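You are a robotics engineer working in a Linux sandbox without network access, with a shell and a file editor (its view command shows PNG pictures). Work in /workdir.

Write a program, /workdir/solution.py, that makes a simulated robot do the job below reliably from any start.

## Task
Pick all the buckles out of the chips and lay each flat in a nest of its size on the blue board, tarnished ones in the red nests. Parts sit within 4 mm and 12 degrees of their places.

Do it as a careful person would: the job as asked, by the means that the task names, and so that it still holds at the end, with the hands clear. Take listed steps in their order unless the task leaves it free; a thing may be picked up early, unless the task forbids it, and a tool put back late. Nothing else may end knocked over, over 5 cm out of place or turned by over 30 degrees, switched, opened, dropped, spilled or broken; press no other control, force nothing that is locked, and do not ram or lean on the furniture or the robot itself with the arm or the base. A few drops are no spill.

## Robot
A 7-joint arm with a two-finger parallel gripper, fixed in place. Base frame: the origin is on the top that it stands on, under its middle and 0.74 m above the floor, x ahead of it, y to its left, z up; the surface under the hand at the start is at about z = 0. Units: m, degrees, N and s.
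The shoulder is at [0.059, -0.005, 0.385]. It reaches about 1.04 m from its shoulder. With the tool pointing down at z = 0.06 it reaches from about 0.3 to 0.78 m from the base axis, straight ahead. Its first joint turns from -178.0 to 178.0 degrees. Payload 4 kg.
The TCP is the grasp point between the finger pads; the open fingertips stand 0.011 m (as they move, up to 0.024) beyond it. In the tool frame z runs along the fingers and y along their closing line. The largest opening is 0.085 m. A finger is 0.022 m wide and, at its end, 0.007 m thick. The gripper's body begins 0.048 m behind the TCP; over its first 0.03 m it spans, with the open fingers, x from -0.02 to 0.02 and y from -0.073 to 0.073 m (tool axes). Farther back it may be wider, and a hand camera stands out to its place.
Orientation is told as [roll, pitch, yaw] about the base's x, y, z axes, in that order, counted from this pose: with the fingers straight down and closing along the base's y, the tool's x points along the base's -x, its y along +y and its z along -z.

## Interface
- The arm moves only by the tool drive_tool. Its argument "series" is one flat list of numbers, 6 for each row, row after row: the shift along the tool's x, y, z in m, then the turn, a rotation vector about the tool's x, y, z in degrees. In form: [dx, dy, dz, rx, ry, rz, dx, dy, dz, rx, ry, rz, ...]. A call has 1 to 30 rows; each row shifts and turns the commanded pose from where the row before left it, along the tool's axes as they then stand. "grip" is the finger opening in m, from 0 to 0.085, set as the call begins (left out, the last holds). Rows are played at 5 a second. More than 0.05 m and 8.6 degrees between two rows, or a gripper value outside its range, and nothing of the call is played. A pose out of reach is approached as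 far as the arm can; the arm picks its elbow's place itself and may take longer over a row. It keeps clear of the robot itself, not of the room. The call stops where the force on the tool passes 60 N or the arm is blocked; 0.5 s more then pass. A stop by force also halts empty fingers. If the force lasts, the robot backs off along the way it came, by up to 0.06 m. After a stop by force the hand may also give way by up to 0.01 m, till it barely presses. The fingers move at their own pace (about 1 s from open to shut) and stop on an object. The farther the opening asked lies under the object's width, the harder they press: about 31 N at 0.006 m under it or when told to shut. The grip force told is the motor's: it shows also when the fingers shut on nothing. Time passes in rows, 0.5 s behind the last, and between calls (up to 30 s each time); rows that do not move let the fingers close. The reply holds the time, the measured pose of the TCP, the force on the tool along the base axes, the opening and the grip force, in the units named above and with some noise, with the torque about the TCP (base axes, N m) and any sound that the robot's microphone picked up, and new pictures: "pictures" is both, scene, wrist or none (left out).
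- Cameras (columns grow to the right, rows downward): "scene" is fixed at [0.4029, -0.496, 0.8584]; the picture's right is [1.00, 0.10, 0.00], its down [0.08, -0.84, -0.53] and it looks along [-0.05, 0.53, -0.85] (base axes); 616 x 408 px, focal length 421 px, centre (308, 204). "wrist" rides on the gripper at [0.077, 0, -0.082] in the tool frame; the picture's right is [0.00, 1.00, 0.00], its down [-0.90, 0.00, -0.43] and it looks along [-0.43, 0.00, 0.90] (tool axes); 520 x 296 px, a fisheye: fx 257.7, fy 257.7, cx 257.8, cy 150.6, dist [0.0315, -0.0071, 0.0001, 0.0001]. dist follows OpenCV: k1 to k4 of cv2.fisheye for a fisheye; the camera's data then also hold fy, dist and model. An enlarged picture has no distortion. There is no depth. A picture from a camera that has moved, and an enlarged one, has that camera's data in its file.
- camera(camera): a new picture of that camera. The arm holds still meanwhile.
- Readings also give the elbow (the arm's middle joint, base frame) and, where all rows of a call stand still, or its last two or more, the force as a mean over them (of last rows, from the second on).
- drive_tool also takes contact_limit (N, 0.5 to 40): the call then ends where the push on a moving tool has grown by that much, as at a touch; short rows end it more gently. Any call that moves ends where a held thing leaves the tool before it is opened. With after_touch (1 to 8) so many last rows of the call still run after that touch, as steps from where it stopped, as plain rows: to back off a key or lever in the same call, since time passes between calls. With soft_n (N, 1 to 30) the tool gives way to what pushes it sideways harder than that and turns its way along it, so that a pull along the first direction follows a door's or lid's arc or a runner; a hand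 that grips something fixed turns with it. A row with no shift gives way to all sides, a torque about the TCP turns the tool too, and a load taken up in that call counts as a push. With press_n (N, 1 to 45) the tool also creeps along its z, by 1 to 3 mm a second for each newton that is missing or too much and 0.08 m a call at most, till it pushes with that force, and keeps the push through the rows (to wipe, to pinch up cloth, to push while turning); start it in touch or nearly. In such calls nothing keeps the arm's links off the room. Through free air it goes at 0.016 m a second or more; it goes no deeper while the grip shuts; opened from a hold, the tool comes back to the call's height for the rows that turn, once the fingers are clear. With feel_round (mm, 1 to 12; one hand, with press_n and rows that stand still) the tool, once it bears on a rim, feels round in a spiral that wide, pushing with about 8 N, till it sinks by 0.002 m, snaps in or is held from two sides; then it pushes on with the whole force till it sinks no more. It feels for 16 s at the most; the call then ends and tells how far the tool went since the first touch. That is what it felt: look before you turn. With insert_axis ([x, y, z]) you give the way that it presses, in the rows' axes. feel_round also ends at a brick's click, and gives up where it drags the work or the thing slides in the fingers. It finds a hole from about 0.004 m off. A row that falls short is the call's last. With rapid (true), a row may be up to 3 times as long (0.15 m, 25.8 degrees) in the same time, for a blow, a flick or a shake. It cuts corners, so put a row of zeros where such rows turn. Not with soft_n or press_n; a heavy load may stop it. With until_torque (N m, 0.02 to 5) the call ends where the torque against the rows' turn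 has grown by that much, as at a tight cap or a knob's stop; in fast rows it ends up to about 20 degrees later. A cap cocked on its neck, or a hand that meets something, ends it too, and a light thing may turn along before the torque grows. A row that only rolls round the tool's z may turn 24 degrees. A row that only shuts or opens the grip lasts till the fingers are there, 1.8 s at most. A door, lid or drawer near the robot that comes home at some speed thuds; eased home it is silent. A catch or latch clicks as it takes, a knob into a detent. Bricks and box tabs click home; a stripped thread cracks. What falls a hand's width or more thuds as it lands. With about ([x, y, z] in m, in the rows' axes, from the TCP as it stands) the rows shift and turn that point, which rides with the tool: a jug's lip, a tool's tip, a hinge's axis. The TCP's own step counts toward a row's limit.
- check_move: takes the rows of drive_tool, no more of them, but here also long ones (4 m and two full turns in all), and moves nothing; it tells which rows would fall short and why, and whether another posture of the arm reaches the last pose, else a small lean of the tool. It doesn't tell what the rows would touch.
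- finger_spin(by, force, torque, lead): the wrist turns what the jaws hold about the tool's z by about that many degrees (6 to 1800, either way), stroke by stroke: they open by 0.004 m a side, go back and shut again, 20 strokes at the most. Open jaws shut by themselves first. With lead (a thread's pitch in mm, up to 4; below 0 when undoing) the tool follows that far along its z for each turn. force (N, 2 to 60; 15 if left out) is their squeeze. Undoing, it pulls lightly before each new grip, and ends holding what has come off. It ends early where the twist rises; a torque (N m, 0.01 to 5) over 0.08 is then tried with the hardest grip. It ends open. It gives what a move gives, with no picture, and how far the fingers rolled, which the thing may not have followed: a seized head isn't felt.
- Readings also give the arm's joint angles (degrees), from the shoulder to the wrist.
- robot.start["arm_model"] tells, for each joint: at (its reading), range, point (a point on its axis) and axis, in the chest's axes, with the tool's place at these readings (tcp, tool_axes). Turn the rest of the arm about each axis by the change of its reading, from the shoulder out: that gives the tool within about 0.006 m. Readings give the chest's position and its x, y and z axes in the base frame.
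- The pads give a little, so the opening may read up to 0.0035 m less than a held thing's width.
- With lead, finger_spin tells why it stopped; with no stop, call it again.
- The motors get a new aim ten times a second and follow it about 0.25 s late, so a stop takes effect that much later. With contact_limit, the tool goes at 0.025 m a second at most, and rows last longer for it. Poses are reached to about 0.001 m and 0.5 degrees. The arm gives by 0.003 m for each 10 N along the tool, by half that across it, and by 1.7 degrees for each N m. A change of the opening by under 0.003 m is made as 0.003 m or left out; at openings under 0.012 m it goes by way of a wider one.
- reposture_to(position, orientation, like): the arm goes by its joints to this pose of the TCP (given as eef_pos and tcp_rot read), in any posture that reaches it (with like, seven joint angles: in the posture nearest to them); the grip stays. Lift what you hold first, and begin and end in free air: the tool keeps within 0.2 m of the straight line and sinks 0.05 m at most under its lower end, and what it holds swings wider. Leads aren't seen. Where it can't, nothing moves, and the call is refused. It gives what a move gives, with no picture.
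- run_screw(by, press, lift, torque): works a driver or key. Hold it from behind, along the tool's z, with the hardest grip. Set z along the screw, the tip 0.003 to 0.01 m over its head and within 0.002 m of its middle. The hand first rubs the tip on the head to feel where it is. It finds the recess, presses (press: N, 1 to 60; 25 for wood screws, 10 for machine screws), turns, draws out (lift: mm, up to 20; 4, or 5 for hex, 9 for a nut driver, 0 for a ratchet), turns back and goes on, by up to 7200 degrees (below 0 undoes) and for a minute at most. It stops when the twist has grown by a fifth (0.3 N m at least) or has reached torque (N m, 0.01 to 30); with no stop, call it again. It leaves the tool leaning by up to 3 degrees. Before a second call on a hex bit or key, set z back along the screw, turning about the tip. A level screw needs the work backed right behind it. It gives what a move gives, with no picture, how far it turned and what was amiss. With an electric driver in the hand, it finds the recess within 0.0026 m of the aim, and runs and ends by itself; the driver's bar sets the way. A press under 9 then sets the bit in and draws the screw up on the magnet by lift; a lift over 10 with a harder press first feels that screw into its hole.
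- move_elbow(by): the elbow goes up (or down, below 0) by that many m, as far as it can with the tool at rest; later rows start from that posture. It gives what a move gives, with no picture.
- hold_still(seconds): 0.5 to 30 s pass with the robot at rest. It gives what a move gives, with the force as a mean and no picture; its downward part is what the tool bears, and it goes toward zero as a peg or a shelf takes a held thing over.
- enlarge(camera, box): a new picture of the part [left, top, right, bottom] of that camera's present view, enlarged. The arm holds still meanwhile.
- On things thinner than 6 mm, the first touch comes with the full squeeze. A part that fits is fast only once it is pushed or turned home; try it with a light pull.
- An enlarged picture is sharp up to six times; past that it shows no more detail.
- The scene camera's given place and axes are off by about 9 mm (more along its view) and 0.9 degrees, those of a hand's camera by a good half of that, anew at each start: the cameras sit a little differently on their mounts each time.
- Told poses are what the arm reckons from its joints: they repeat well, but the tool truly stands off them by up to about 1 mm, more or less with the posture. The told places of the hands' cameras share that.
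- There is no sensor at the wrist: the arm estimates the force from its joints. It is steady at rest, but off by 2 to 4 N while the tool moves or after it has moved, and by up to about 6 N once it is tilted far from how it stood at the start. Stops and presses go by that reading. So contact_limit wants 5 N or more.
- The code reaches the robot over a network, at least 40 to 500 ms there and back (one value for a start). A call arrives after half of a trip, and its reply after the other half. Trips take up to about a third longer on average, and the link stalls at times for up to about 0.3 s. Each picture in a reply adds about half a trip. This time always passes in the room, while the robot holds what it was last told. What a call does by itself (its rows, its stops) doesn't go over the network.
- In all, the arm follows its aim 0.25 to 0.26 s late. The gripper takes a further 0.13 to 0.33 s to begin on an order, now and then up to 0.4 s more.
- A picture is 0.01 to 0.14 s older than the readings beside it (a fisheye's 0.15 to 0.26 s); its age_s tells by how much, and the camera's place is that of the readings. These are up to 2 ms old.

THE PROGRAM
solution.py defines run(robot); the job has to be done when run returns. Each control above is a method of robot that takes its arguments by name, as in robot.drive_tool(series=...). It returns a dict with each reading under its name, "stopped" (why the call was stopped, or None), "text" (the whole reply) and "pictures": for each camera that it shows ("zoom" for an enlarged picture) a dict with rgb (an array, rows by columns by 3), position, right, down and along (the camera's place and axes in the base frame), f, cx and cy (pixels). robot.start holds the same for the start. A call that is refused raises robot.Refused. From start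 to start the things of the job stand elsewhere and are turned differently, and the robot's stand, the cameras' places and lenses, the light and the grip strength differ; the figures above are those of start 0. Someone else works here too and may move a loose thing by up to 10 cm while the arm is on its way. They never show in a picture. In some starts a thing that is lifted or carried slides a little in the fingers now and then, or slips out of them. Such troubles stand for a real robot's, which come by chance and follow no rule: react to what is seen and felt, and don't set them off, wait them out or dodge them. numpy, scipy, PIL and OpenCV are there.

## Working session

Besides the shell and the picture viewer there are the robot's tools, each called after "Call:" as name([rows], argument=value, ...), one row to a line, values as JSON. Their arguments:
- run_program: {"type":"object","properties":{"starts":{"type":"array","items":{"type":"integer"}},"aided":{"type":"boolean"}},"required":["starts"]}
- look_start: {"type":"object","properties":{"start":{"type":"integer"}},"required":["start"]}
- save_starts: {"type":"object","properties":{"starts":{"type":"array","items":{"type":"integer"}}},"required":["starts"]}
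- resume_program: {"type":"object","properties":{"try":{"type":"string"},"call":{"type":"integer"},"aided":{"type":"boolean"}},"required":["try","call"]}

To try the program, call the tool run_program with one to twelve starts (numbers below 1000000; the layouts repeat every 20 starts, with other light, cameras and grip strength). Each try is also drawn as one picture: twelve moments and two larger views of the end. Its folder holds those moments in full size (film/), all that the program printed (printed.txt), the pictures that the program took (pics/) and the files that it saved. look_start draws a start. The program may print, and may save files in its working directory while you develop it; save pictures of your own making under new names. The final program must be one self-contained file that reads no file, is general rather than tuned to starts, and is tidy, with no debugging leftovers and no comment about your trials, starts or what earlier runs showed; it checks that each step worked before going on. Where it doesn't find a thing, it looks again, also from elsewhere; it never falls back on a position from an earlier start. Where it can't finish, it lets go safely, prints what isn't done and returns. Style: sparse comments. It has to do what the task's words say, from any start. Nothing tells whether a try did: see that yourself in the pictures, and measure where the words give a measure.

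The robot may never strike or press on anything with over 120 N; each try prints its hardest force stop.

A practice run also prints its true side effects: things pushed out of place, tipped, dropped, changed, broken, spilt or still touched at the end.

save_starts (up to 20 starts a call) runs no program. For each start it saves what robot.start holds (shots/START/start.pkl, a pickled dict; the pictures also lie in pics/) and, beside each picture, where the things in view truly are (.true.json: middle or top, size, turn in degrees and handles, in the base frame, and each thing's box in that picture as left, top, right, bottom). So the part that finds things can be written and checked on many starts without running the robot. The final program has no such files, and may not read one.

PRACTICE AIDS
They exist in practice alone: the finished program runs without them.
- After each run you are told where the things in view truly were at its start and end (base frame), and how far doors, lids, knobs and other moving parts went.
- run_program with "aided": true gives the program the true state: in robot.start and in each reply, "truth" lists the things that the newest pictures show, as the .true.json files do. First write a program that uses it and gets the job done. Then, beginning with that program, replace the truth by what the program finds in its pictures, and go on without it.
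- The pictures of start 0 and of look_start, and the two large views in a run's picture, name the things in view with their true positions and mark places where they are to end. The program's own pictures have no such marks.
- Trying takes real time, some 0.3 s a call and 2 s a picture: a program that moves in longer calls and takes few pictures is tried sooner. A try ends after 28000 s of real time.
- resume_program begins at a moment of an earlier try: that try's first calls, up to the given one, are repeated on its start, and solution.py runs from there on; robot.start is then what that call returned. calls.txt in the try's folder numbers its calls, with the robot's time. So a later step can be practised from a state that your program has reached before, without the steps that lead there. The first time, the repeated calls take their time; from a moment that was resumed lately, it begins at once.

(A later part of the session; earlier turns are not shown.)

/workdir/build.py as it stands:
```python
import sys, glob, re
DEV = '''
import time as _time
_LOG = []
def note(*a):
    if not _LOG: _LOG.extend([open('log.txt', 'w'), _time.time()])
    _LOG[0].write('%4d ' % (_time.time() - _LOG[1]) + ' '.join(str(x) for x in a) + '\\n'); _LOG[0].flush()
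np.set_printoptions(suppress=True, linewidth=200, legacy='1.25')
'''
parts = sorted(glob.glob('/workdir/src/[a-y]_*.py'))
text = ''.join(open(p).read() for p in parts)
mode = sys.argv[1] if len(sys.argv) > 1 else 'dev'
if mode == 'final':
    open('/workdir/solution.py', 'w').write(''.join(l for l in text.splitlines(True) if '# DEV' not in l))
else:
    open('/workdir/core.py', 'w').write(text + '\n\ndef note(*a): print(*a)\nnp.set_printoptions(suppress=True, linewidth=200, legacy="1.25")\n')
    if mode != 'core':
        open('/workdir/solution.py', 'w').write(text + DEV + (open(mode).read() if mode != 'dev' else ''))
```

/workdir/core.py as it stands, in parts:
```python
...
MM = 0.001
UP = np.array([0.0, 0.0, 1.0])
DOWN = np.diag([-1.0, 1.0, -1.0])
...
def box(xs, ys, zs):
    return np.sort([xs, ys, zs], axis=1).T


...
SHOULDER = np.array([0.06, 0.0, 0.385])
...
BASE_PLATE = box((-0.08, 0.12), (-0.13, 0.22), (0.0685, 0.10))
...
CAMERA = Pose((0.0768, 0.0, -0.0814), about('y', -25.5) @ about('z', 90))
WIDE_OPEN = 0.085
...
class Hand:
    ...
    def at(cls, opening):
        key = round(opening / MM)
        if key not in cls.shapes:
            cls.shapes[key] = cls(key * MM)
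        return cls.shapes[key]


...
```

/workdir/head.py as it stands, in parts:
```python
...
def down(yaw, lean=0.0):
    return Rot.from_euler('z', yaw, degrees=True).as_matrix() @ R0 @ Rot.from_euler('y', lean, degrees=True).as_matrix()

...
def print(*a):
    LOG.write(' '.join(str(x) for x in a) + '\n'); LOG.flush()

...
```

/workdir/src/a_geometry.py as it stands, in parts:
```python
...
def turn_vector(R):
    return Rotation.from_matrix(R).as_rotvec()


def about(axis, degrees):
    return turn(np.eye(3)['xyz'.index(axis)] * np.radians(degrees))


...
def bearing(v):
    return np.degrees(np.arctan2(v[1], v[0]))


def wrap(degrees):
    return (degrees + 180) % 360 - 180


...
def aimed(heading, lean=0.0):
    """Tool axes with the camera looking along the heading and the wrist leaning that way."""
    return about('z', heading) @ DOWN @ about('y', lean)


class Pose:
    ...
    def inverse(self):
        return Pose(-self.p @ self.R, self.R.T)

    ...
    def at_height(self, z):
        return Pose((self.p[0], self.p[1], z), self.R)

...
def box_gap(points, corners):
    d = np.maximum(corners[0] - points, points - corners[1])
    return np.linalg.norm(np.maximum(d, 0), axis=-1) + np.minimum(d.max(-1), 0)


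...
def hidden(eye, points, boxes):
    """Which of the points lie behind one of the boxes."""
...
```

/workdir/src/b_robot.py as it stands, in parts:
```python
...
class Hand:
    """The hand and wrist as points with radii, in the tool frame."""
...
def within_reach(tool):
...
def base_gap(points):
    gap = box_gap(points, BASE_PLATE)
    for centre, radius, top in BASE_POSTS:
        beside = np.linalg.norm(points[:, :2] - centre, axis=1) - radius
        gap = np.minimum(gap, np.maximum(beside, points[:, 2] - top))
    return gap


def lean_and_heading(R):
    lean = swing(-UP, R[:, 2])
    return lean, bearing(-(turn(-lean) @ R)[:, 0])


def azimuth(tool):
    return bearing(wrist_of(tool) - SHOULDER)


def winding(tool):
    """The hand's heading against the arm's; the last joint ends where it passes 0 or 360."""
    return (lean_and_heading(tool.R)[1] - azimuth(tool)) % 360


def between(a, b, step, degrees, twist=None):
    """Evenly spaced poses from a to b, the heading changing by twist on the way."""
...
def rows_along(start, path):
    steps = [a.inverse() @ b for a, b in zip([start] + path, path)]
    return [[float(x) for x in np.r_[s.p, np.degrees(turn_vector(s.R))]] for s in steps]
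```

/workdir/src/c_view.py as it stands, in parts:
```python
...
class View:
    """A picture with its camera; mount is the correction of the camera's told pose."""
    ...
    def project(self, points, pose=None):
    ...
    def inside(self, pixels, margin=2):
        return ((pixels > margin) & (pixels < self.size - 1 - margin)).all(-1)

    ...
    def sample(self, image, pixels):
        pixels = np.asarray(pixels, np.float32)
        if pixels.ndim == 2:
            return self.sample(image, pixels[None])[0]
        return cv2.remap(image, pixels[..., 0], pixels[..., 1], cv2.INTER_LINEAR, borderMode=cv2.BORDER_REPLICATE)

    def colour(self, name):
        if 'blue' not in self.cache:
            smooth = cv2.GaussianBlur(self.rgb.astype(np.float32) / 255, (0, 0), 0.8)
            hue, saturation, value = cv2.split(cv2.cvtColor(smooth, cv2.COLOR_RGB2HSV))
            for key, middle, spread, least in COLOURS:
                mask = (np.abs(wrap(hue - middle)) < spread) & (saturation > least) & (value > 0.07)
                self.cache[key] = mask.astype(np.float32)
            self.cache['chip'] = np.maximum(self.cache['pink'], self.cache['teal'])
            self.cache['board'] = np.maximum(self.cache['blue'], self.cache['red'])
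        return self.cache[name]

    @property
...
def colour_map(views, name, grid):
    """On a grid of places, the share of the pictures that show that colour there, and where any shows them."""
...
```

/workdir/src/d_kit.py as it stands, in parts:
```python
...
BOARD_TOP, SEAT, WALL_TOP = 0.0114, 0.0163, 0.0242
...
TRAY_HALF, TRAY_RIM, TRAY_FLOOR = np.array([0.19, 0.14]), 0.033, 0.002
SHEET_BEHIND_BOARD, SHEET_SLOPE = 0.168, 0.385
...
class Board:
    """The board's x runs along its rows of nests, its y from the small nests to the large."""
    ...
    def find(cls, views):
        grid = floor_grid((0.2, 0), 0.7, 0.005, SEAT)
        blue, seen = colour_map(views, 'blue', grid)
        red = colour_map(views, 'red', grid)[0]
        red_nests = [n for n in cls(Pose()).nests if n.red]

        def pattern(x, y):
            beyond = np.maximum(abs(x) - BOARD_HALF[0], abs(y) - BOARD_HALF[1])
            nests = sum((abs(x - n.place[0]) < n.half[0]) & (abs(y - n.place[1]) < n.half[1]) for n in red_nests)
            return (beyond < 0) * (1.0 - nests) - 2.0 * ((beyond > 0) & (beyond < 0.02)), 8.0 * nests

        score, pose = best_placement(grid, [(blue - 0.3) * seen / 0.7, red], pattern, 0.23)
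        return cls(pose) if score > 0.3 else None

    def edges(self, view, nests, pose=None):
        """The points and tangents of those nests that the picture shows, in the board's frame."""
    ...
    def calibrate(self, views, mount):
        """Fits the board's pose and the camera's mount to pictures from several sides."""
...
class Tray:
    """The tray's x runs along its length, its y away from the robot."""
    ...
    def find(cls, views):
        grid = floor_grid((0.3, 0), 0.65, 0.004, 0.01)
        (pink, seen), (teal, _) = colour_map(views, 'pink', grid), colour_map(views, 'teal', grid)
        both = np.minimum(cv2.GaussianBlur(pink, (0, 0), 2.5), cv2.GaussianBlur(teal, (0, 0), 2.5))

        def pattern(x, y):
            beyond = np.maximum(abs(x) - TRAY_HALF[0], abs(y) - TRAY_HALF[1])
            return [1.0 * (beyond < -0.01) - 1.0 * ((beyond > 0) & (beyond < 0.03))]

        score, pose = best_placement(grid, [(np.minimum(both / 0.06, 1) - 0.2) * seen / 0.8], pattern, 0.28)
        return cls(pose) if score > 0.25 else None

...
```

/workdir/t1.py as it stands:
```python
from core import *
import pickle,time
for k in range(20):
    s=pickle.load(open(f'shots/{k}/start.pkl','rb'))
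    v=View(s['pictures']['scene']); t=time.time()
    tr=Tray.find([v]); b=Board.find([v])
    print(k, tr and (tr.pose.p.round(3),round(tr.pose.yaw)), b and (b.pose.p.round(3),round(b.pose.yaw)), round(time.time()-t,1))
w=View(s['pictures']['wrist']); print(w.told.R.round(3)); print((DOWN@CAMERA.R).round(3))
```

View /workdir/v/a.png

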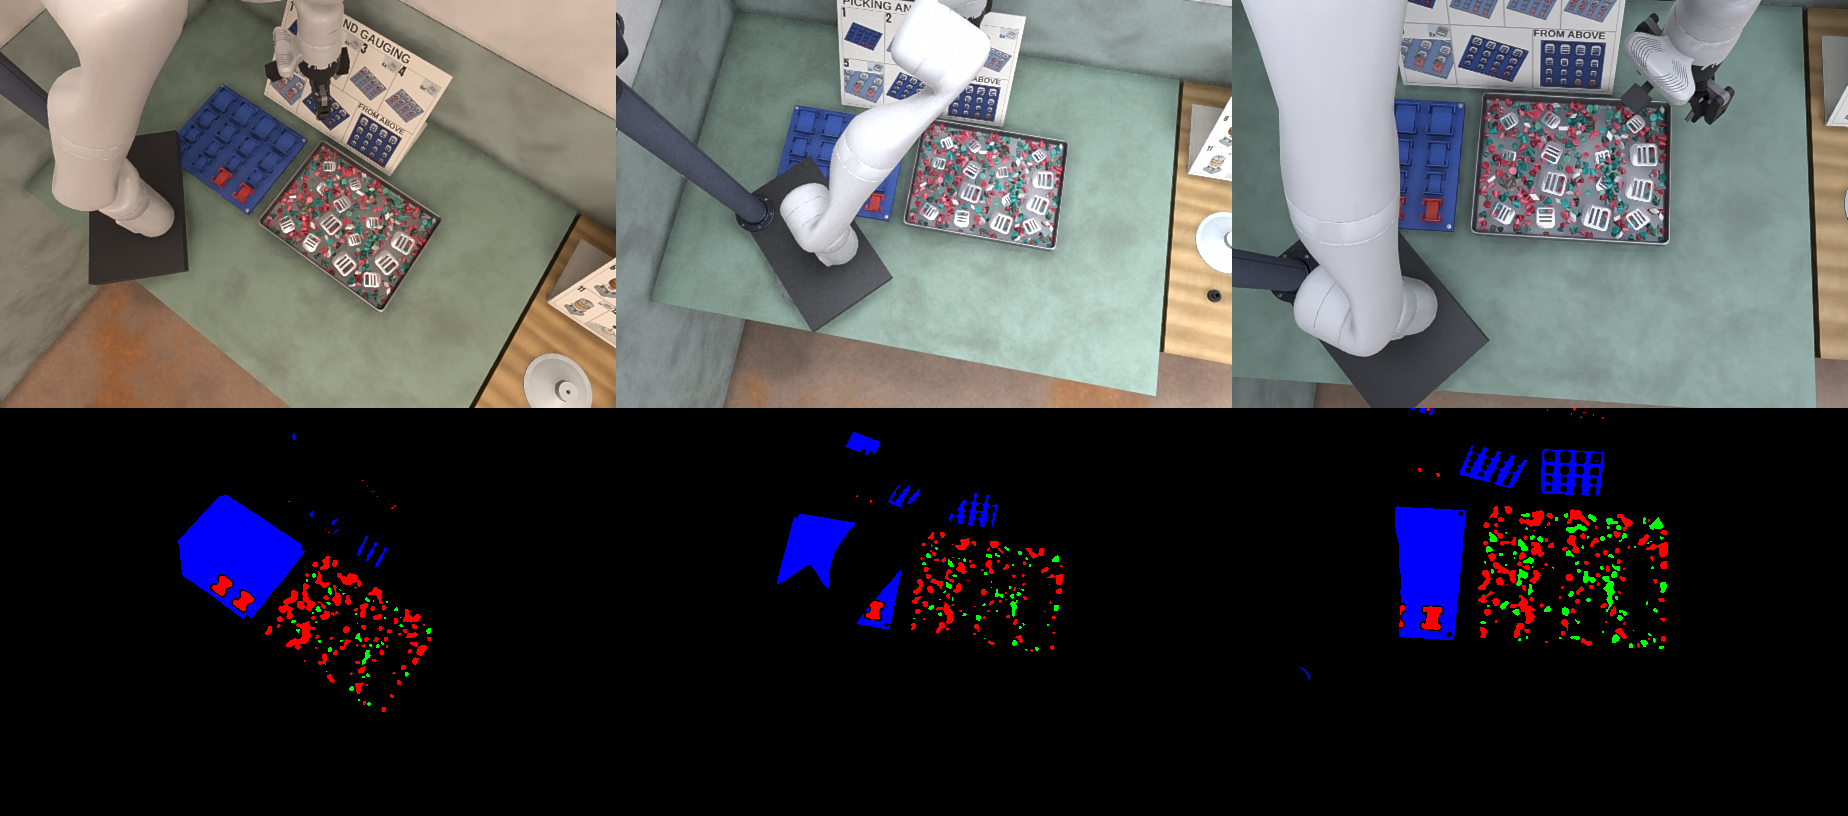

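```bash
cd /workdir/src
python3 - <<'EOF'
import re
s=open('c_view.py').read()
s=s.replace("""            self.cache['board'] = np.maximum(self.cache['blue'], self.cache['red'])
""","""            self.cache['board'] = np.maximum(self.cache['blue'], self.cache['red'])
            self.cache['redness'] = np.log((smooth[..., 0] + 0.1) / (smooth[..., 1] + 0.1))
""")
open('c_view.py','w').write(s)
s=open('d_kit.py').read()
a=s.index("        (pink, seen), (teal, _)"); b=s.index("        def pattern(x, y):\n            beyond = np.maximum(abs(x) - TRAY")
s=s[:a]+"""        speckle, count = 0, 0
        for view in views:
            redness, seen = colour_map([view], 'redness', grid)
            ripple = redness - cv2.GaussianBlur(redness, (0, 0), 2)
            seen = cv2.erode(seen.astype(np.uint8), np.ones((5, 5)))
            speckle += np.minimum(cv2.GaussianBlur(abs(ripple), (0, 0), 2) / 0.06, 1) * seen
            count += seen

"""+s[b:]
s=s.replace("[(np.minimum(both / 0.06, 1) - 0.2) * seen / 0.8]","[(speckle - 0.3 * count) / np.maximum(count, 1) / 0.7]")
s=s.replace("        return cls(pose) if score > 0.25 else None","        note('tray', round(score, 2), pose.p.round(3), round(pose.yaw))  # DEV\n        return cls(pose) if score > 0.3 else None")
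s=s.replace("        return cls(pose) if score > 0.3 else None\n\n    def edges","        note('board', round(score, 2), pose.p.round(3), round(pose.yaw))  # DEV\n        return cls(pose) if score > 0.3 else None\n\n    def edges")
s+='''class Room:
    """What is known of the things that the hand has to keep clear of."""

    def __init__(self):
        self.board = self.tray = None

    def gap(self, points):
        gap = np.minimum(base_gap(points), points[:, 2])
        if self.tray:
            local = self.tray.pose.local(points)
            beyond = (np.abs(local[:, :2]) - TRAY_HALF).max(1)
            gap = np.minimum(gap, np.maximum(np.abs(beyond + 0.004) - 0.004, points[:, 2] - TRAY_RIM))
        if self.board:
            local = self.board.pose.local(points)
            sheet = (SHEET_BEHIND_BOARD + SHEET_SLOPE * local[:, 2] - local[:, 1]) * 0.93
            gap = np.minimum.reduce([gap, box_gap(local, box((-0.14, 0.14), (-0.12, 0.12), (0, WALL_TOP))),
                                     np.maximum(sheet, local[:, 2] - 0.31), 0.34 - local[:, 1], local[:, 0] + 0.3])
        return gap

    def body_gap(self, tool, opening):
        hand = Hand.at(opening)
        return (self.gap(tool(hand.body)) - hand.radii).min()

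    def clearance(self, tool, opening):
        return min(self.body_gap(tool, opening), self.gap(tool(Hand.at(opening).fingers)).min())


'''
open('d_kit.py','w').write(s)
EOF
cat > f_arm.py <<'EOF'
# ---------------------------------------------------------------- moving and looking

class Setback(Exception):
    """A step did not work; the job can go on from a new look."""


class Arm:
    def __init__(self, robot, room):
        self.robot, self.room = robot, room
        self.reply = robot.start
        self.mount = np.zeros(6)
        self.wound = 180 + self.reply['joint angles'][6]
        self.track_winding()

    @property
    def pose(self):
        R = Rotation.from_euler('xyz', self.reply['tcp_rot'], degrees=True).as_matrix()
        return Pose(self.reply['eef_pos'], R @ DOWN)

    @property
    def opening(self):
        return float(np.clip(self.reply['width'], 0, WIDE_OPEN))

    def track_winding(self, path=()):
        for pose in [*path, self.pose]:
            self.wound += wrap(winding(pose) - self.wound)

    def follow(self, path, rest=0, grip=None, **options):
        """Drives through the poses; returns why it stopped short, if it did."""
        if grip is not None:
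            options['grip'] = float(np.clip(grip, 0, WIDE_OPEN))
        rows = rows_along(self.pose, path) + [[0.0] * 6] * rest
        for i in range(0, len(rows), 30):
            self.reply = self.robot.drive_tool(series=sum(rows[i:i + 30], []), **options)
            options.pop('grip', None)
            done = path[i:i + 30]
            stopped = self.reply['stopped']
            if stopped and done:
                misses = [np.linalg.norm(p.p - self.pose.p) + 0.1 * np.linalg.norm(p.R - self.pose.R) for p in done]
                done = done[:int(np.argmin(misses))]
            self.track_winding(done)
            note('    at', self.pose.p.round(4), self.reply['tcp_rot'], 'h', round(self.wound), 'q', np.round(self.reply['joint angles']).astype(int), 'F', self.reply['force'], 'w', self.reply['width'], self.reply['grip_force'], stopped or '')  # DEV
            if stopped:
                return stopped
        return None

    def move(self, goal, step=0.03, **options):
        return self.follow(between(self.pose, goal, step, 6), **options)

    def settle(self, goal, step=0.01, tolerance=0.4 * MM, **options):
        for _ in range(3):
            miss = self.pose.inverse() @ goal
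            if np.linalg.norm(miss.p) < tolerance and np.linalg.norm(turn_vector(miss.R)) < 0.006:
                break
            stopped = self.move(goal, step, rest=1, **options)
            if stopped:
                return stopped
        return None

    def grip(self, opening):
        return self.follow([], rest=2, grip=opening)

    def can_follow(self, path):
        """Asks the controller; long paths are thinned to the rows that it takes."""
        keep = np.unique(np.linspace(0, len(path) - 1, min(len(path), 30)).round().astype(int))
        try:
            reply = self.robot.check_move(series=sum(rows_along(self.pose, [path[i] for i in keep]), []))
        except self.robot.Refused:
            return False
        if reply.get('would fall short'): note('    check:', str(reply['would fall short'])[:160])  # DEV
        return not reply.get('would fall short')

    def routes(self, goal, opening):
        """Free ways to the goal, the short and unwound ones first."""
        start = self.pose
        hubs = []
        if self.room.tray:
            low = max(min(start.p[2], goal.p[2]), 0.06)
            for x, y in ((-0.05, -0.02), (-0.17, 0.02), (-0.03, -0.17)):
                hubs += [self.room.tray.pose((x, y, z)) for z in (low, max(start.p[2], goal.p[2], 0.13))]
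        hubs += [(start.p + goal.p) / 2 + 0.08 * UP, (0.45, 0, 0.33)]
        upright = [aimed(lean_and_heading(pose.R)[1]) for pose in (start, goal)]
        vias = [[]] + [[Pose(hub, R) for R in turns] for hub in hubs
                       for turns in ([start.R], [goal.R], [start.R, goal.R], upright, [start.R, *upright, goal.R])]
        floor = min(0.012, self.room.clearance(start, opening), self.room.clearance(goal, opening)) - MM

        def unwound(pose, near):
            return near + wrap(winding(pose) - near)

        options = []
        for via in vias:
            stops = [start, *via, goal]
            length = sum(np.linalg.norm(a.p - b.p) for a, b in zip(stops, stops[1:])) + 0.03 * len(via)
            for end in winding(goal) + np.array([-360, 0, 360]):
                if -25 < end < 400:
                    strain = max(0, 25 - end) * 8 + max(0, end - 365) * 5
                    options.append((length + (abs(end - self.wound) + strain) / 400, len(options), stops, end))
        for _, _, stops, end in sorted(options):
            twists = [wrap(lean_and_heading(b.R)[1] - lean_and_heading(a.R)[1]) for a, b in zip(stops, stops[1:])]
            swept = sum(wrap(azimuth(b) - azimuth(a)) for a, b in zip(stops, stops[1:]))
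            twists[int(np.argmax(np.abs(twists)))] += 360 * round((end - self.wound - sum(twists) + swept) / 360)
            path = [p for a, b, t in zip(stops, stops[1:], twists) for p in between(a, b, 0.035, 8, t)]
            if all(map(within_reach, path[1:-1])) and all(self.room.clearance(p, opening) > floor for p in path):
                yield path

    def route(self, goal, then=(), opening=None):
        """A way to the goal from which the arm can go on through the further poses, or None."""
        for path in itertools.islice(self.routes(goal, self.opening if opening is None else opening), 4):
            onward = [p for a, b in zip([goal, *then], then) for p in between(a, b, 0.03, 8)]
            if self.can_follow(path + onward):
                return path
        return None

    def travel(self, goal, then=(), grip=None):
        path = self.route(goal, then, grip)
        if path is None:
            raise Setback('no way there')
        stopped = self.follow(path, rest=1, grip=grip)
        if stopped:
            raise Setback(stopped)

    def view_of(self, reply, name):
        self.reply = reply
        return View(reply['pictures'][name], self.pose, self.opening, self.mount)

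    def wide_view(self):
        return self.view_of(self.robot.camera(camera='wrist'), 'wrist')

    def close_view(self, point, radius):
        """An enlarged wrist picture of a ball round the point."""
        lens = View(self.robot.start['pictures']['wrist'])
        camera = self.pose @ CAMERA
        half = int(np.clip(lens.f * np.arctan(radius / np.linalg.norm(point - camera.p)), 44, lens.size[1] // 2))
        x, y = np.clip(lens.project(point, camera), half, lens.size - half).astype(int).tolist()
        return self.view_of(self.robot.enlarge(camera='wrist', box=[x - half, y - half, x + half, y + half]), 'zoom')

    def viewpoints(self, point, distance, heading=None, slant=0.0):
        """Tool poses that show the point above the fingers; slant is the wished angle from straight down."""
        heading = lean_and_heading(self.pose.R)[1] if heading is None else heading
        sight = CAMERA.R @ about('x', 10)[:, 2]
        options = sorted((abs(change) + 3 * abs(extra) + 200 * (scale - 1), change, extra, scale)
                         for change in range(-180, 180, 15) for extra in (0, -10, 10, 20, 30, 45, 60, -20, -30)
                         for scale in (1, 1.25, 1.6))
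        for _, change, extra, scale in options:
            R = aimed(heading + change, 15.5 - slant - extra)
            tool = Pose(point - R @ (CAMERA.p + sight * distance * scale), R)
            if (within_reach(tool) and 10 < winding(tool) and self.room.clearance(tool, WIDE_OPEN) > 0.015
                    and not hidden(tool(CAMERA.p), point + 0.02 * np.r_[np.eye(3)[:2], -np.eye(3)[:2]], [BASE_PLATE]).any()):
                yield tool

    def look_at(self, point, distance, radius, heading=None, slant=0.0):
        for tool in itertools.islice(self.viewpoints(point, distance, heading, slant), 0, 40, 4):
            path = self.route(tool, opening=WIDE_OPEN)
            if path and not self.follow(path, rest=2, grip=WIDE_OPEN):
                return self.close_view(point, radius)
        raise Setback('no place to look from')


EOF
cat > /workdir/x_collect.py <<'EOF'

import pickle
def run(robot):
    room = Room(); arm = Arm(robot, room)
    data = {'views': [], 'truth': []}
    def keep(tag, v):
        data['views'].append((tag, dict(arm.reply['pictures'].get('zoom') or arm.reply['pictures']['wrist']), v.tool.p, v.tool.R, v.opening, arm.reply.get('truth')))
        return v
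    scene = View(robot.start['pictures']['scene'])
    truth = robot.start['truth']; data['truth'] = truth
    room.tray = Tray.find([scene])
    arm.move(arm.pose.at_height(0.34))
    wide = []
    centre = room.tray.pose((0, -0.02, 0.32))
    for dh in (240, 180, 130):
        arm.travel(Pose(centre, aimed(bearing(centre - SHOULDER) + dh)))
        wide.append(keep('wide', arm.wide_view()))
    room.tray = Tray.find(wide)
    room.board = Board.find(wide + [scene])
    b = room.board
    views = []
    for dh, place, slant in ((180, (0.03, 0.03), 15), (270, (0.0, 0.04), 0), (90, (0.04, 0.04), 0), (0, (0.05, 0.05), 15)):
        views.append(keep('board', arm.look_at(b.pose((*place, SEAT)), 0.24, 0.105, b.pose.yaw + dh, slant)))
    ok = b.calibrate(views, arm.mount)
    note('calibration', ok)
    data['mount'] = arm.mount.copy(); data['board'] = (b.pose.p, b.pose.R); data['tray'] = (room.tray.pose.p, room.tray.pose.R)
    t = room.tray.pose
    for x, y in ((-1, 1), (0, 1), (1, 1), (1, -1), (0, -1), (-1, -1)):
        keep('tile', arm.look_at(t((0.115 * x, 0.062 * y, 0.015)), 0.26, 0.098, t.yaw - 90))
    seen = {}
    for v in data['views']:
        for k in v[5] or []: seen[tuple(np.round(k['centre'][:2], 2))] = k
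    odd = [k for k in seen.values() if k['tilt'] > 8 or 'tarn' in k['name']]
    for k in odd[:5]:
        keep('close', arm.look_at(np.array(k['centre']), 0.15, 0.036))
        keep('close2', arm.look_at(np.array(k['centre']), 0.15, 0.036, lean_and_heading(arm.pose.R)[1] + 60, 22))
    pickle.dump(data, open('data.pkl', 'wb'))
EOF
cd /workdir; python3 build.py x_collect.py; python3 t1.py 2>&1 | grep tray | tr '\n' ';'; grep -m3 -i "fall short" runs/006_start9/log.txt | cut -c1-400
```

```text
tray 0.92 [ 0.434 -0.042  0.   ] 135;tray 0.9 [ 0.514 -0.066  0.   ] 135;tray 0.9 [0.418 0.046 0.   ] 135;tray 0.89 [0.458 0.29  0.   ] 0;tray 0.89 [ 0.458 -0.01   0.   ] 135;tray 0.88 [0.466 0.01  0.   ] 135;tray 0.91 [0.454 0.25  0.   ] 3;tray 0.9 [0.438 0.01  0.   ] 135;tray 0.87 [ 0.534 -0.042  0.   ] 135;tray 0.91 [ 0.442 -0.026  0.   ] 135;tray 0.94 [ 0.51  -0.078  0.   ] 135;tray 0.94 [ 0.538 -0.07   0.   ] 135;tray 0.92 [ 0.518 -0.094  0.   ] 135;tray 0.78 [0.418 0.05  0.   ] 141;tray 0.95 [ 0.45  -0.002  0.   ] 135;tray 0.93 [ 0.318 -0.242  0.   ] 87;tray 0.86 [0.442 0.282 0.   ] 177;tray 0.9 [ 0.462 -0.046  0.   ] 135;tray 0.93 [ 0.514 -0.058  0.   ] 135;tray 0.87 [ 0.494 -0.078  0.   ] 135;
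```

```bash
cd /workdir; head -c 900 runs/006_start9/log.txt; echo; grep -n "check_move" -B2 -A6 runs/006_start9/solution.py | head -40; grep -h -m2 "fall" runs/004_start9/log.txt | cut -c1-700
```

```text
go [0.4 0.  0.3] -> [0.399, 0.0001, 0.3004] [-0.1, 9.7, 0.0] F [0.0, -1.8, 1.8] w 0.0286 0.0 q [16.1, 18.7, 21.2, 106.9, -6.4, 65.5, -172.3] None
go [0.3  0.08 0.12] -> [0.3001, 0.0795, 0.1194] [-0.1, 44.9, -0.1] F [0.3, -1.6, 2.6] w 0.0286 0.1 q [27.8, 57.5, 27.9, 103.3, -25.5, 73.5, -163.2] None
90 ([0.081, 0.12, 0.02], '', '')
90 ([0.083, 0.12, 0.024], '', '')
90 ([0.083, 0.12, 0.028], '', '')
90 ([0.083, 0.12, 0.032], '', '')
90 ([0.083, 0.12, 0.036], '', '')
90 ([0.083, 0.12, 0.04], '', '')
90 ([0.083, 0.12, 0.044], '', '')
90 ([0.083, 0.12, 0.048], '', '')
90 ([0.083, 0.12, 0.052], '', '')
90 ([0.145, 0.12, 0.056], '', '')
90 ([0.146, 0.12, 0.06], '', '')
90 ([0.146, 0.12, 0.064], '', '')
90 ([0.146, 0.12, 0.068], '', '')
90 ([0.146, 0.12, 0.072], '', '')
90 ([0.146, 0.12, 0.076], '', '')
90 ([0.146, 0.12, 0.08], '', '')
90 ([0.146, 0.12, 0.084], '', '')
90 ([0.146, 0.12, 0.088], '
55-        rows += a.rows(p1, R, 1.0)
56-        a.p, a.R = keep
57:        t = robot.check_move(series=rows)['text']
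58-        m = re.search(r'\(row (\d+): (.*?); short by ([\d.]+) m', t)
59-        if not m: return 'free'
60-        d = np.array(p0) - p1; q = p1 + d / np.linalg.norm(d) * float(m.group(3))
61-        return (q.round(4).tolist(), '' if 'body' in m.group(2) else m.group(2), '' if int(m.group(1)) == len(rows) // 6 else 'early')
62-    for z in np.arange(0.02, 0.135, 0.004):
63-        print(90, probe([0.25, 0.12, z], [0.04, 0.12, z], down(0, 90)))grep: runs/004_start9/log.txt: No such file or directory
```

Call:
run_program(starts=[9], aided=true)

```text
start 9: the program crashed; ended at 10 s after 5 calls; force stops 0; side effects: none; picture: runs/007_start9/film.png
truly, at the start (base frame, m): small buckle middle [0.477, 0.04, 0.017], turned -172.0 degrees; small buckle middle [0.415, 0.091, 0.017], turned -99.0 degrees; tarnished buckle middle [0.538, -0.009, 0.015], turned -20.0 degrees; tarnished buckle middle [0.336, 0.009, 0.017], turned -163.0 degrees; small buckle middle [0.593, -0.076, 0.017], turned -91.0 degrees; small buckle middle [0.445, -0.11, 0.017], turned 112.0 degrees; small buckle middle [0.507, -0.067, 0.016], turned 70.0 degrees; small buckle middle [0.37, 0.064, 0.016], turned 44.0 degrees; medium buckle middle [0.339, -0.098, 0.022], turned 137.0 degrees; medium buckle middle [0.468, -0.209, 0.022], turned -101.0 degrees; medium buckle middle [0.432, -0.012, 0.022], turned -68.0 degrees; medium buckle middle [0.284, -0.039, 0.022], turned -159.0 degrees; large buckle middle [0.51, -0.173, 0.023], turned 31.0 degrees; large buckle middle [0.393, -0.056, 0.023], turned 34.0 degrees; large buckle middle [0.559, -0.132, 0.023], turned 49.0 degrees; large buckle middle [0.41, -0.16, 0.023], turned 33.0 degrees
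truly, at the end (base frame, m): small buckle middle [0.477, 0.04, 0.017], turned -172.0 degrees; small buckle middle [0.415, 0.091, 0.017], turned -99.0 degrees; tarnished buckle middle [0.538, -0.009, 0.015], turned -20.0 degrees; tarnished buckle middle [0.336, 0.009, 0.017], turned -163.0 degrees; small buckle middle [0.593, -0.076, 0.017], turned -91.0 degrees; small buckle middle [0.445, -0.11, 0.017], turned 112.0 degrees; small buckle middle [0.507, -0.067, 0.016], turned 70.0 degrees; small buckle middle [0.37, 0.064, 0.016], turned 44.0 degrees; medium buckle middle [0.339, -0.098, 0.022], turned 137.0 degrees; medium buckle middle [0.468, -0.209, 0.022], turned -101.0 degrees; medium buckle middle [0.432, -0.012, 0.022], turned -68.0 degrees; medium buckle middle [0.284, -0.039, 0.022], turned -159.0 degrees; large buckle middle [0.51, -0.173, 0.023], turned 31.0 degrees; large buckle middle [0.393, -0.056, 0.023], turned 34.0 degrees; large buckle middle [0.559, -0.132, 0.023], turned 49.0 degrees; large buckle middle [0.41, -0.16, 0.023], turned 33.0 degrees
Traceback (most recent call last):
  File "solution.py", line 773, in run
    wide.append(keep('wide', arm.wide_view()))
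                             ~~~~~~~~~~~~~^^
  File "solution.py", line 718, in wide_view
    return self.view_of(self.robot.camera(camera='wrist'), 'wrist')
           ~~~~~~~~~~~~^^^^^^^^^^^^^^^^^^^^^^^^^^^^^^^^^^^^^^^^^^^^
  File "solution.py", line 715, in view_of
    return View(reply['pictures'][name], self.pose, self.opening, self.mount)
                                         ^^^^^^^^^
  File "solution.py", line 608, in pose
    R = Rotation.from_euler('xyz', self.reply['tcp_rot'], degrees=True).as_matrix()
                                   ~~~~~~~~~~^^^^^^^^^^^
KeyError: 'tcp_rot'
```

```bash
cd /workdir; python3 - <<'EOF'
s=open('src/f_arm.py').read()
s=s.replace("""        self.reply = reply
        return View(reply['pictures'][name], self.pose, self.opening, self.mount)
""","""        self.shot = reply  # DEV
        return View(reply['pictures'][name], self.pose, self.opening, self.mount)
""")
s=s.replace("""        if reply.get('would fall short'): note(""","""        if not hasattr(self, 'told'): self.told = note({k: str(v)[:300] for k, v in reply.items()})  # DEV
        if reply.get('would fall short'): note(""")
open('src/f_arm.py','w').write(s)
s=open('x_collect.py').read()
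s=s.replace("dict(arm.reply['pictures'].get('zoom') or arm.reply['pictures']['wrist'])","dict(arm.shot['pictures'].get('zoom') or arm.shot['pictures']['wrist'])").replace("arm.reply.get('truth')","arm.shot.get('truth')")
open('x_collect.py','w').write(s)
EOF
python3 build.py x_collect.py
```

```text
(no output)
```

Call:
run_program(starts=[9], aided=true)

```text
start 9: the program ran to its end; ended at 72 s after 54 calls; force stops 0; side effects: none; picture: runs/008_start9/film.png
truly, at the start (base frame, m): small buckle middle [0.477, 0.04, 0.017], turned -172.0 degrees; small buckle middle [0.415, 0.091, 0.017], turned -99.0 degrees; tarnished buckle middle [0.538, -0.009, 0.015], turned -20.0 degrees; tarnished buckle middle [0.336, 0.009, 0.017], turned -163.0 degrees; small buckle middle [0.593, -0.076, 0.017], turned -91.0 degrees; small buckle middle [0.445, -0.11, 0.017], turned 112.0 degrees; small buckle middle [0.507, -0.067, 0.016], turned 70.0 degrees; small buckle middle [0.37, 0.064, 0.016], turned 44.0 degrees; medium buckle middle [0.339, -0.098, 0.022], turned 137.0 degrees; medium buckle middle [0.468, -0.209, 0.022], turned -101.0 degrees; medium buckle middle [0.432, -0.012, 0.022], turned -68.0 degrees; medium buckle middle [0.284, -0.039, 0.022], turned -159.0 degrees; large buckle middle [0.51, -0.173, 0.023], turned 31.0 degrees; large buckle middle [0.393, -0.056, 0.023], turned 34.0 degrees; large buckle middle [0.559, -0.132, 0.023], turned 49.0 degrees; large buckle middle [0.41, -0.16, 0.023], turned 33.0 degrees
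truly, at the end (base frame, m): small buckle middle [0.477, 0.04, 0.017], turned -172.0 degrees; small buckle middle [0.415, 0.091, 0.017], turned -99.0 degrees; tarnished buckle middle [0.538, -0.009, 0.015], turned -20.0 degrees; tarnished buckle middle [0.336, 0.009, 0.017], turned -163.0 degrees; small buckle middle [0.593, -0.076, 0.017], turned -91.0 degrees; small buckle middle [0.445, -0.11, 0.017], turned 112.0 degrees; small buckle middle [0.507, -0.067, 0.016], turned 70.0 degrees; small buckle middle [0.37, 0.064, 0.016], turned 44.0 degrees; medium buckle middle [0.339, -0.098, 0.022], turned 137.0 degrees; medium buckle middle [0.468, -0.209, 0.022], turned -101.0 degrees; medium buckle middle [0.432, -0.012, 0.022], turned -68.0 degrees; medium buckle middle [0.284, -0.039, 0.022], turned -159.0 degrees; large buckle middle [0.51, -0.173, 0.023], turned 31.0 degrees; large buckle middle [0.393, -0.056, 0.023], turned 34.0 degrees; large buckle middle [0.559, -0.132, 0.023], turned 49.0 degrees; large buckle middle [0.41, -0.16, 0.023], turned 33.0 degrees
```

```bash
cd /workdir; cut -c1-330 runs/008_start9/log.txt | head -60
```

```text
   0 tray 0.91 [ 0.442 -0.026  0.   ] 135
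   0     at [ 0.4746 -0.2644  0.34  ] [-0.1, 0.0, 0.1] h 33 q [ -18   29   24   83  -12   71 -137] F [0.1, -0.3, -0.3] w 0.0853 0.0 
   0 {'stopped': 'None', 'text': 'every row is in reach', 'every row is in reach': '', 'truth': "[{'name': 'small buckle', 'centre': [0.477, 0.04, 0.017], 'size': [0.028, 0.033, 0.004], 'yaw': -172.0, 'tilt': 1, 'foot_top_z': [0.015, 0.019]}, {'name': 'small buckle', 'centre': [0.415, 0.091, 0.017], 'size': [0.028, 0.033, 0.004]
   3     at [ 0.4293 -0.0474  0.3216] [0.2, -0.1, -133.7] h 233 q [-29  16 -27 106   9  60  44] F [1.7, -0.2, -0.8] w 0.0853 0.1 
   4     at [ 0.428  -0.0399  0.3213] [0.1, 0.0, -126.1] h 240 q [-29  16 -29 106   9  60  50] F [0.7, -1.7, -0.6] w 0.0853 0.0 
   6     at [ 0.4284 -0.0403  0.3196] [-0.2, 0.0, 173.7] h 180 q [-20  15 -16 107   5  59  -5] F [1.0, 0.9, 1.5] w 0.0853 0.0 
   9     at [ 0.4277 -0.0398  0.3207] [0.0, 0.1, 123.5] h 130 q [-14  14 -10 107   3  59 -53] F [1.4, 1.1, 0.4] w 0.0853 0.1 
  10 tray 0.82 [ 0.438 -0.07   0.   ] 135
  11 board 0.85 [0.18 0.19 0.  ] -45
  13     at [0.2107 0.1985 0.166 ] [0.5, 0.6, 135.4] h 82 q [  43   23  -13  140   17   19 -115] F [0.9, 0.6, 0.2] w 0.0853 0.0 
  15     at [0.1583 0.2323 0.1571] [-0.6, 15.7, 164.6] h 78 q [  91   26    6  142   42   19 -141] F [2.2, -1.0, 0.5] w 0.0853 0.0 
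  18     at [0.2663 0.2267 0.1564] [-4.8, 13.7, 29.7] h 342 q [  5  60 -72 116  55  70 104] F [0.6, -0.2, 1.4] w 0.0853 0.1 
  19     at [0.2739 0.2264 0.1574] [-0.1, 15.8, 45.2] h 359 q [  4  64 -74 114  56  74 120] F [0.2, 1.0, 2.4] w 0.0853 0.0 
  21     at [0.2605 0.1802 0.1655] [-0.1, 0.8, -45.0] h 274 q [ -1  38 -58 136  58  37  32] F [1.2, 1.1, 1.4] w 0.0853 0.1 
  23   board view 0.64 1121 0.82 [ 0.1732  0.2019 -0.002 ] -44.48 0.13
  23   board view 0.67 947 0.87 [ 0.1732  0.1987 -0.0032] -44.49 0.23
  24   board view 0.63 1109 0.83 [ 0.1801  0.2022 -0.0032] -44.5 0.29
  25   board view 0.69 970 0.82 [ 0.1819  0.1952 -0.0018] -44.49 0.33
  25 calibrated [-0.6  -4.42 -4.11] [-0.1  -0.13  0.4 ] [0.1777 0.1989 0.    ] -44.91 miss [[0.01, 0.32, 0.02], [0.04, -0.25, 0.02], [-0.05, -0.09, -0.02], [0.01, 0.02, 0.03]]
  25 calibration True
  27     at [0.3636 0.0181 0.1767] [0.2, 15.7, -135.0] h 234 q [-41  28 -41 140  41   9  10] F [-0.3, 1.6, -0.1] w 0.0853 0.0 
  30     at [ 0.4449 -0.0625  0.1759] [0.2, 15.7, -135.0] h 245 q [-56  40 -51 123  41  26  24] F [0.5, 1.8, 1.8] w 0.0853 0.0 
  32     at [ 0.5268 -0.1447  0.1759] [-0.2, 15.3, -135.1] h 251 q [-58  51 -53 102  38  41  37] F [0.3, 1.6, 0.5] w 0.0853 0.0 
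  34     at [ 0.4389 -0.2319  0.1763] [-0.1, 15.3, -135.1] h 267 q [-77  51 -57 106  39  43  50] F [1.9, 1.5, 1.5] w 0.0853 0.2 
  36     at [ 0.3566 -0.1509  0.1757] [0.0, 15.6, -134.9] h 267 q [-81  41 -57 128  40  29  43] F [0.9, 0.1, 0.5] w 0.0853 0.2 
  38     at [ 0.299  -0.084   0.1766] [0.2, 15.5, -104.9] h 292 q [-83  44 -67 136  46  35  58] F [1.0, 1.4, 0.3] w 0.0853 0.0 
  40     at [ 0.5244 -0.059   0.0653] [-0.1, 15.6, -104.9] h 273 q [-47  65 -50 102  51  38  50] F [-0.2, 1.2, 1.2] w 0.0853 0.2 
  43     at [ 0.5594 -0.0287  0.0823] [-0.2, -6.5, -45.0] h 315 q [-30  62 -50 100  70  51  81] F [0.8, -0.1, -0.9] w 0.0853 0.1 
  45     at [ 0.3723 -0.029   0.0676] [0.0, 15.3, -44.9] h 328 q [-49  65 -55 118  60  48  91] F [2.6, 0.4, 1.3] w 0.0853 0.1 
  48     at [0.3651 0.0166 0.0839] [0.0, -6.6, 15.1] h 374 q [-37  59 -57 139 100  45  96] F [0.6, 0.6, 0.4] w 0.0853 0.0 
```

```bash
cd /workdir; cat > data.py <<'EOF'
from core import *
import pickle,glob
def save(f,im): cv2.imwrite(f,np.ascontiguousarray(im[:,:,::-1]) if im.ndim==3 else im)
def load(run):
    d=pickle.load(open(glob.glob(f'runs/{run:03d}_*')[0]+'/data.pkl','rb'))
    d['V']={}
    for tag,pic,p,R,w,tr in d['views']:
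        v=View(pic,Pose(p,R),w,d['mount']); v.truth=tr; d['V'].setdefault(tag,[]).append(v)
    return d
def grid(ims,n,size=None):
    ims=[cv2.resize(i,size,interpolation=cv2.INTER_AREA) if size else i for i in ims]
    ims=ims+[ims[0]*0]*(-len(ims)%n)
    return np.vstack([np.hstack(ims[i:i+n]) for i in range(0,len(ims),n)])
EOF
python3 -c "
from data import *
d=load(8)
save('v/a.png',grid([v.rgb for v in d['V']['tile']],3))
save('v/b.png',grid([v.rgb for v in d['V']['close']+d['V']['close2']+d['V']['board']],4,(400,400)))
for t in ('board','tile','close'):
  for v in d['V'][t]:
    c=v.tool.inverse()@v.told; print((c.p*1000).round(2),np.degrees(turn_vector(CAMERA.R.T@c.R)).round(2),v.f)
"
```

```text
[ 77.02  -0.24 -81.2 ] [ 0.03 -0.07 -0.01] 531.0
[ 77.33  -0.26 -81.31] [ 0.07  0.08 -0.04] 531.0
[ 76.23   0.39 -81.11] [ 0.04 -0.08  0.  ] 531.3
[ 77.02   0.64 -81.53] [-0.06  0.05 -0.01] 531.3
[ 77.05   0.14 -81.28] [ 0.02  0.06 -0.03] 636.1
[ 77.45  -0.35 -81.38] [ 0.01  0.06 -0.07] 636.1
[ 77.25  -0.38 -80.88] [ 0.01  0.15 -0.05] 635.0
[ 77.43  -0.02 -81.25] [ 0.01  0.08 -0.09] 635.0
[ 77.32   0.09 -81.3 ] [0.07 0.09 0.01] 635.0
[ 77.5    0.04 -81.04] [ 0.    0.09 -0.02] 633.8
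[ 77.27   0.04 -81.11] [-0.04  0.06  0.  ] 1041.6
[ 77.1    0.87 -81.13] [-0.09 -0.   -0.07] 1039.5
```

View /workdir/v/a.png

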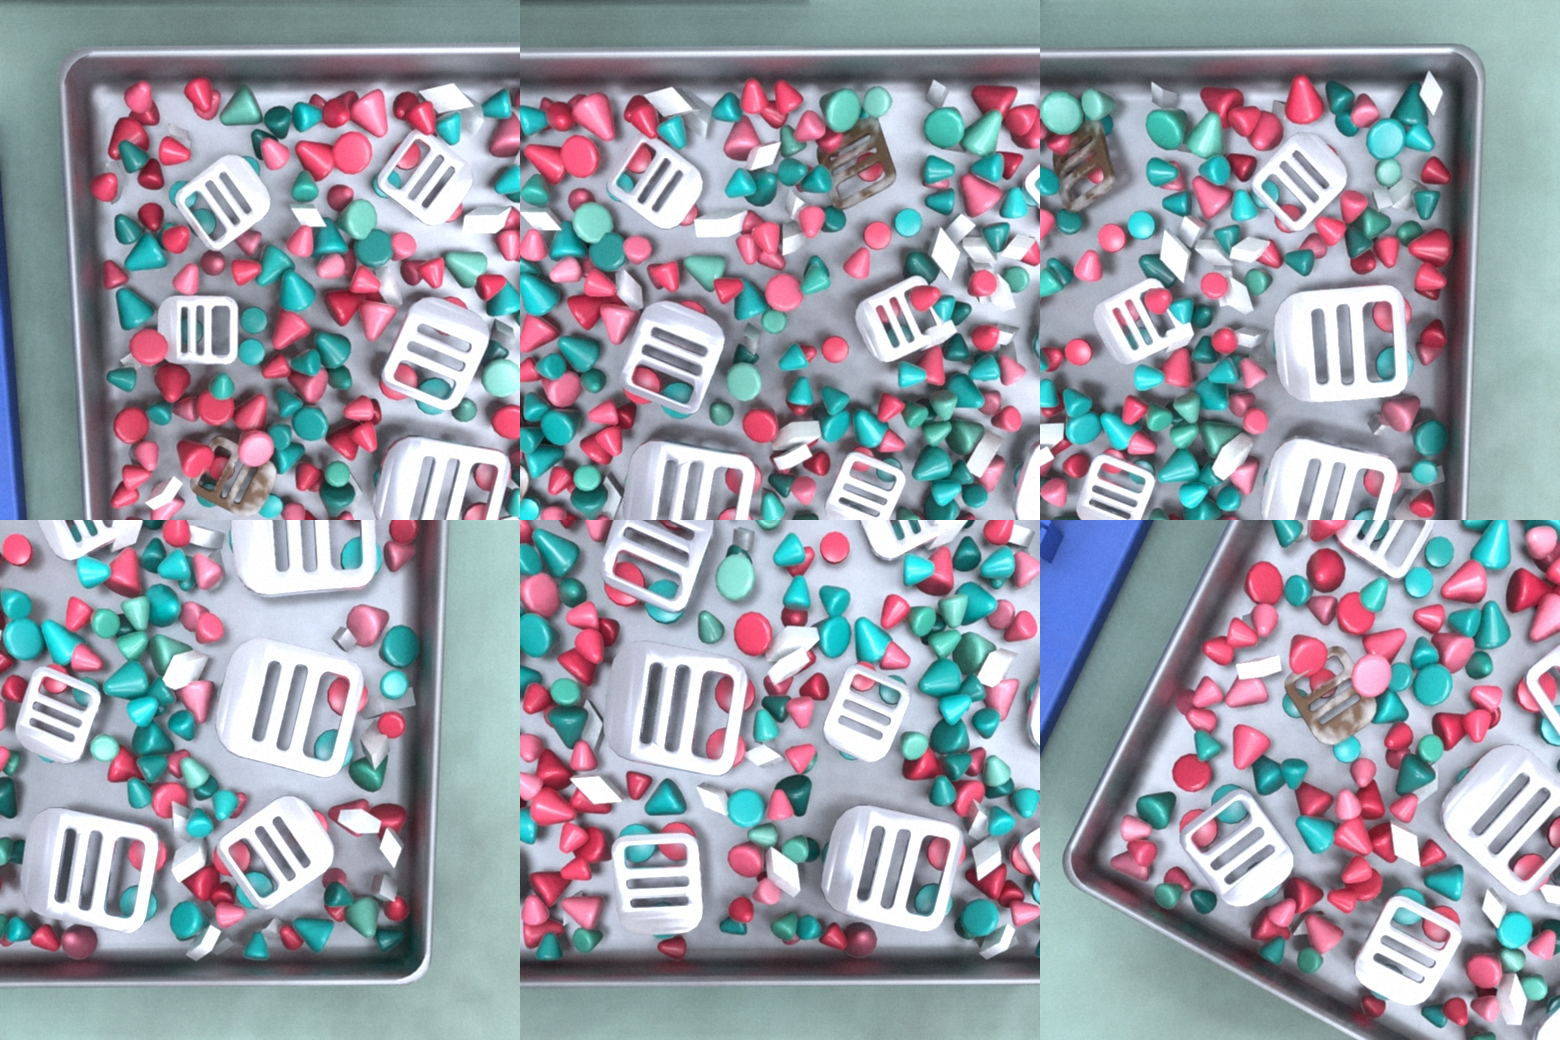

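View /workdir/v/b.png

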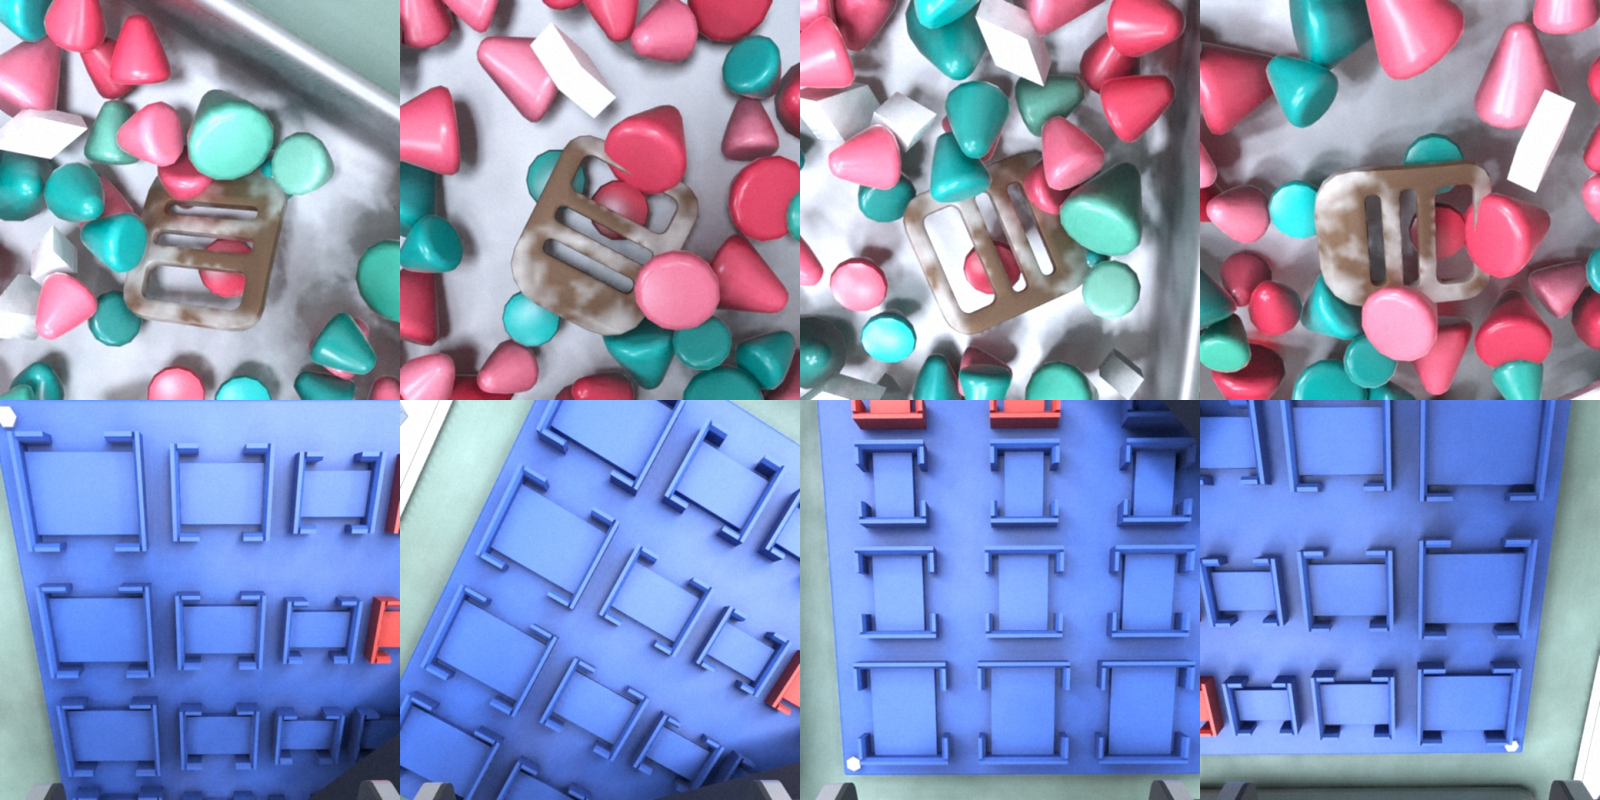

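```bash
cd /workdir; cat > t3.py <<'EOF'
from data import *
d=load(8); V=d['V']['tile']+d['V']['wide']+d['V']['close2'][:1]+d['V']['close'][:1]
T=Pose(*d['tray'])
def ortho(v,T,z,res=0.0005,hx=.23,hy=.19):
    x,y=np.meshgrid(np.arange(-hx,hx,res),np.arange(hy,-hy,-res))
    P=T(np.dstack([x,y,0*x+z])); uv=v.project(P)
    return v.sample(v.rgb,uv)*v.inside(uv)[...,None].astype(np.uint8)
ims=[]
for z in (0.033,):
    o=[ortho(v,T,z) for v in d['V']['tile']]
    m=np.zeros_like(o[0])
    for a in o: m[a.any(2)]=a[a.any(2)]
    ims.append(m)
ims.append(ortho(d['V']['wide'][0],T,0.033))
ims+= [cv2.resize(v.rgb,(920,760)) for v in d['V']['wide'][1:]]
save('v/a.png',grid(ims,2))
print(T.p,T.yaw)
EOF
python3 t3.py
```

```text
[ 0.438 -0.07   0.   ] -45.000000000000014
```

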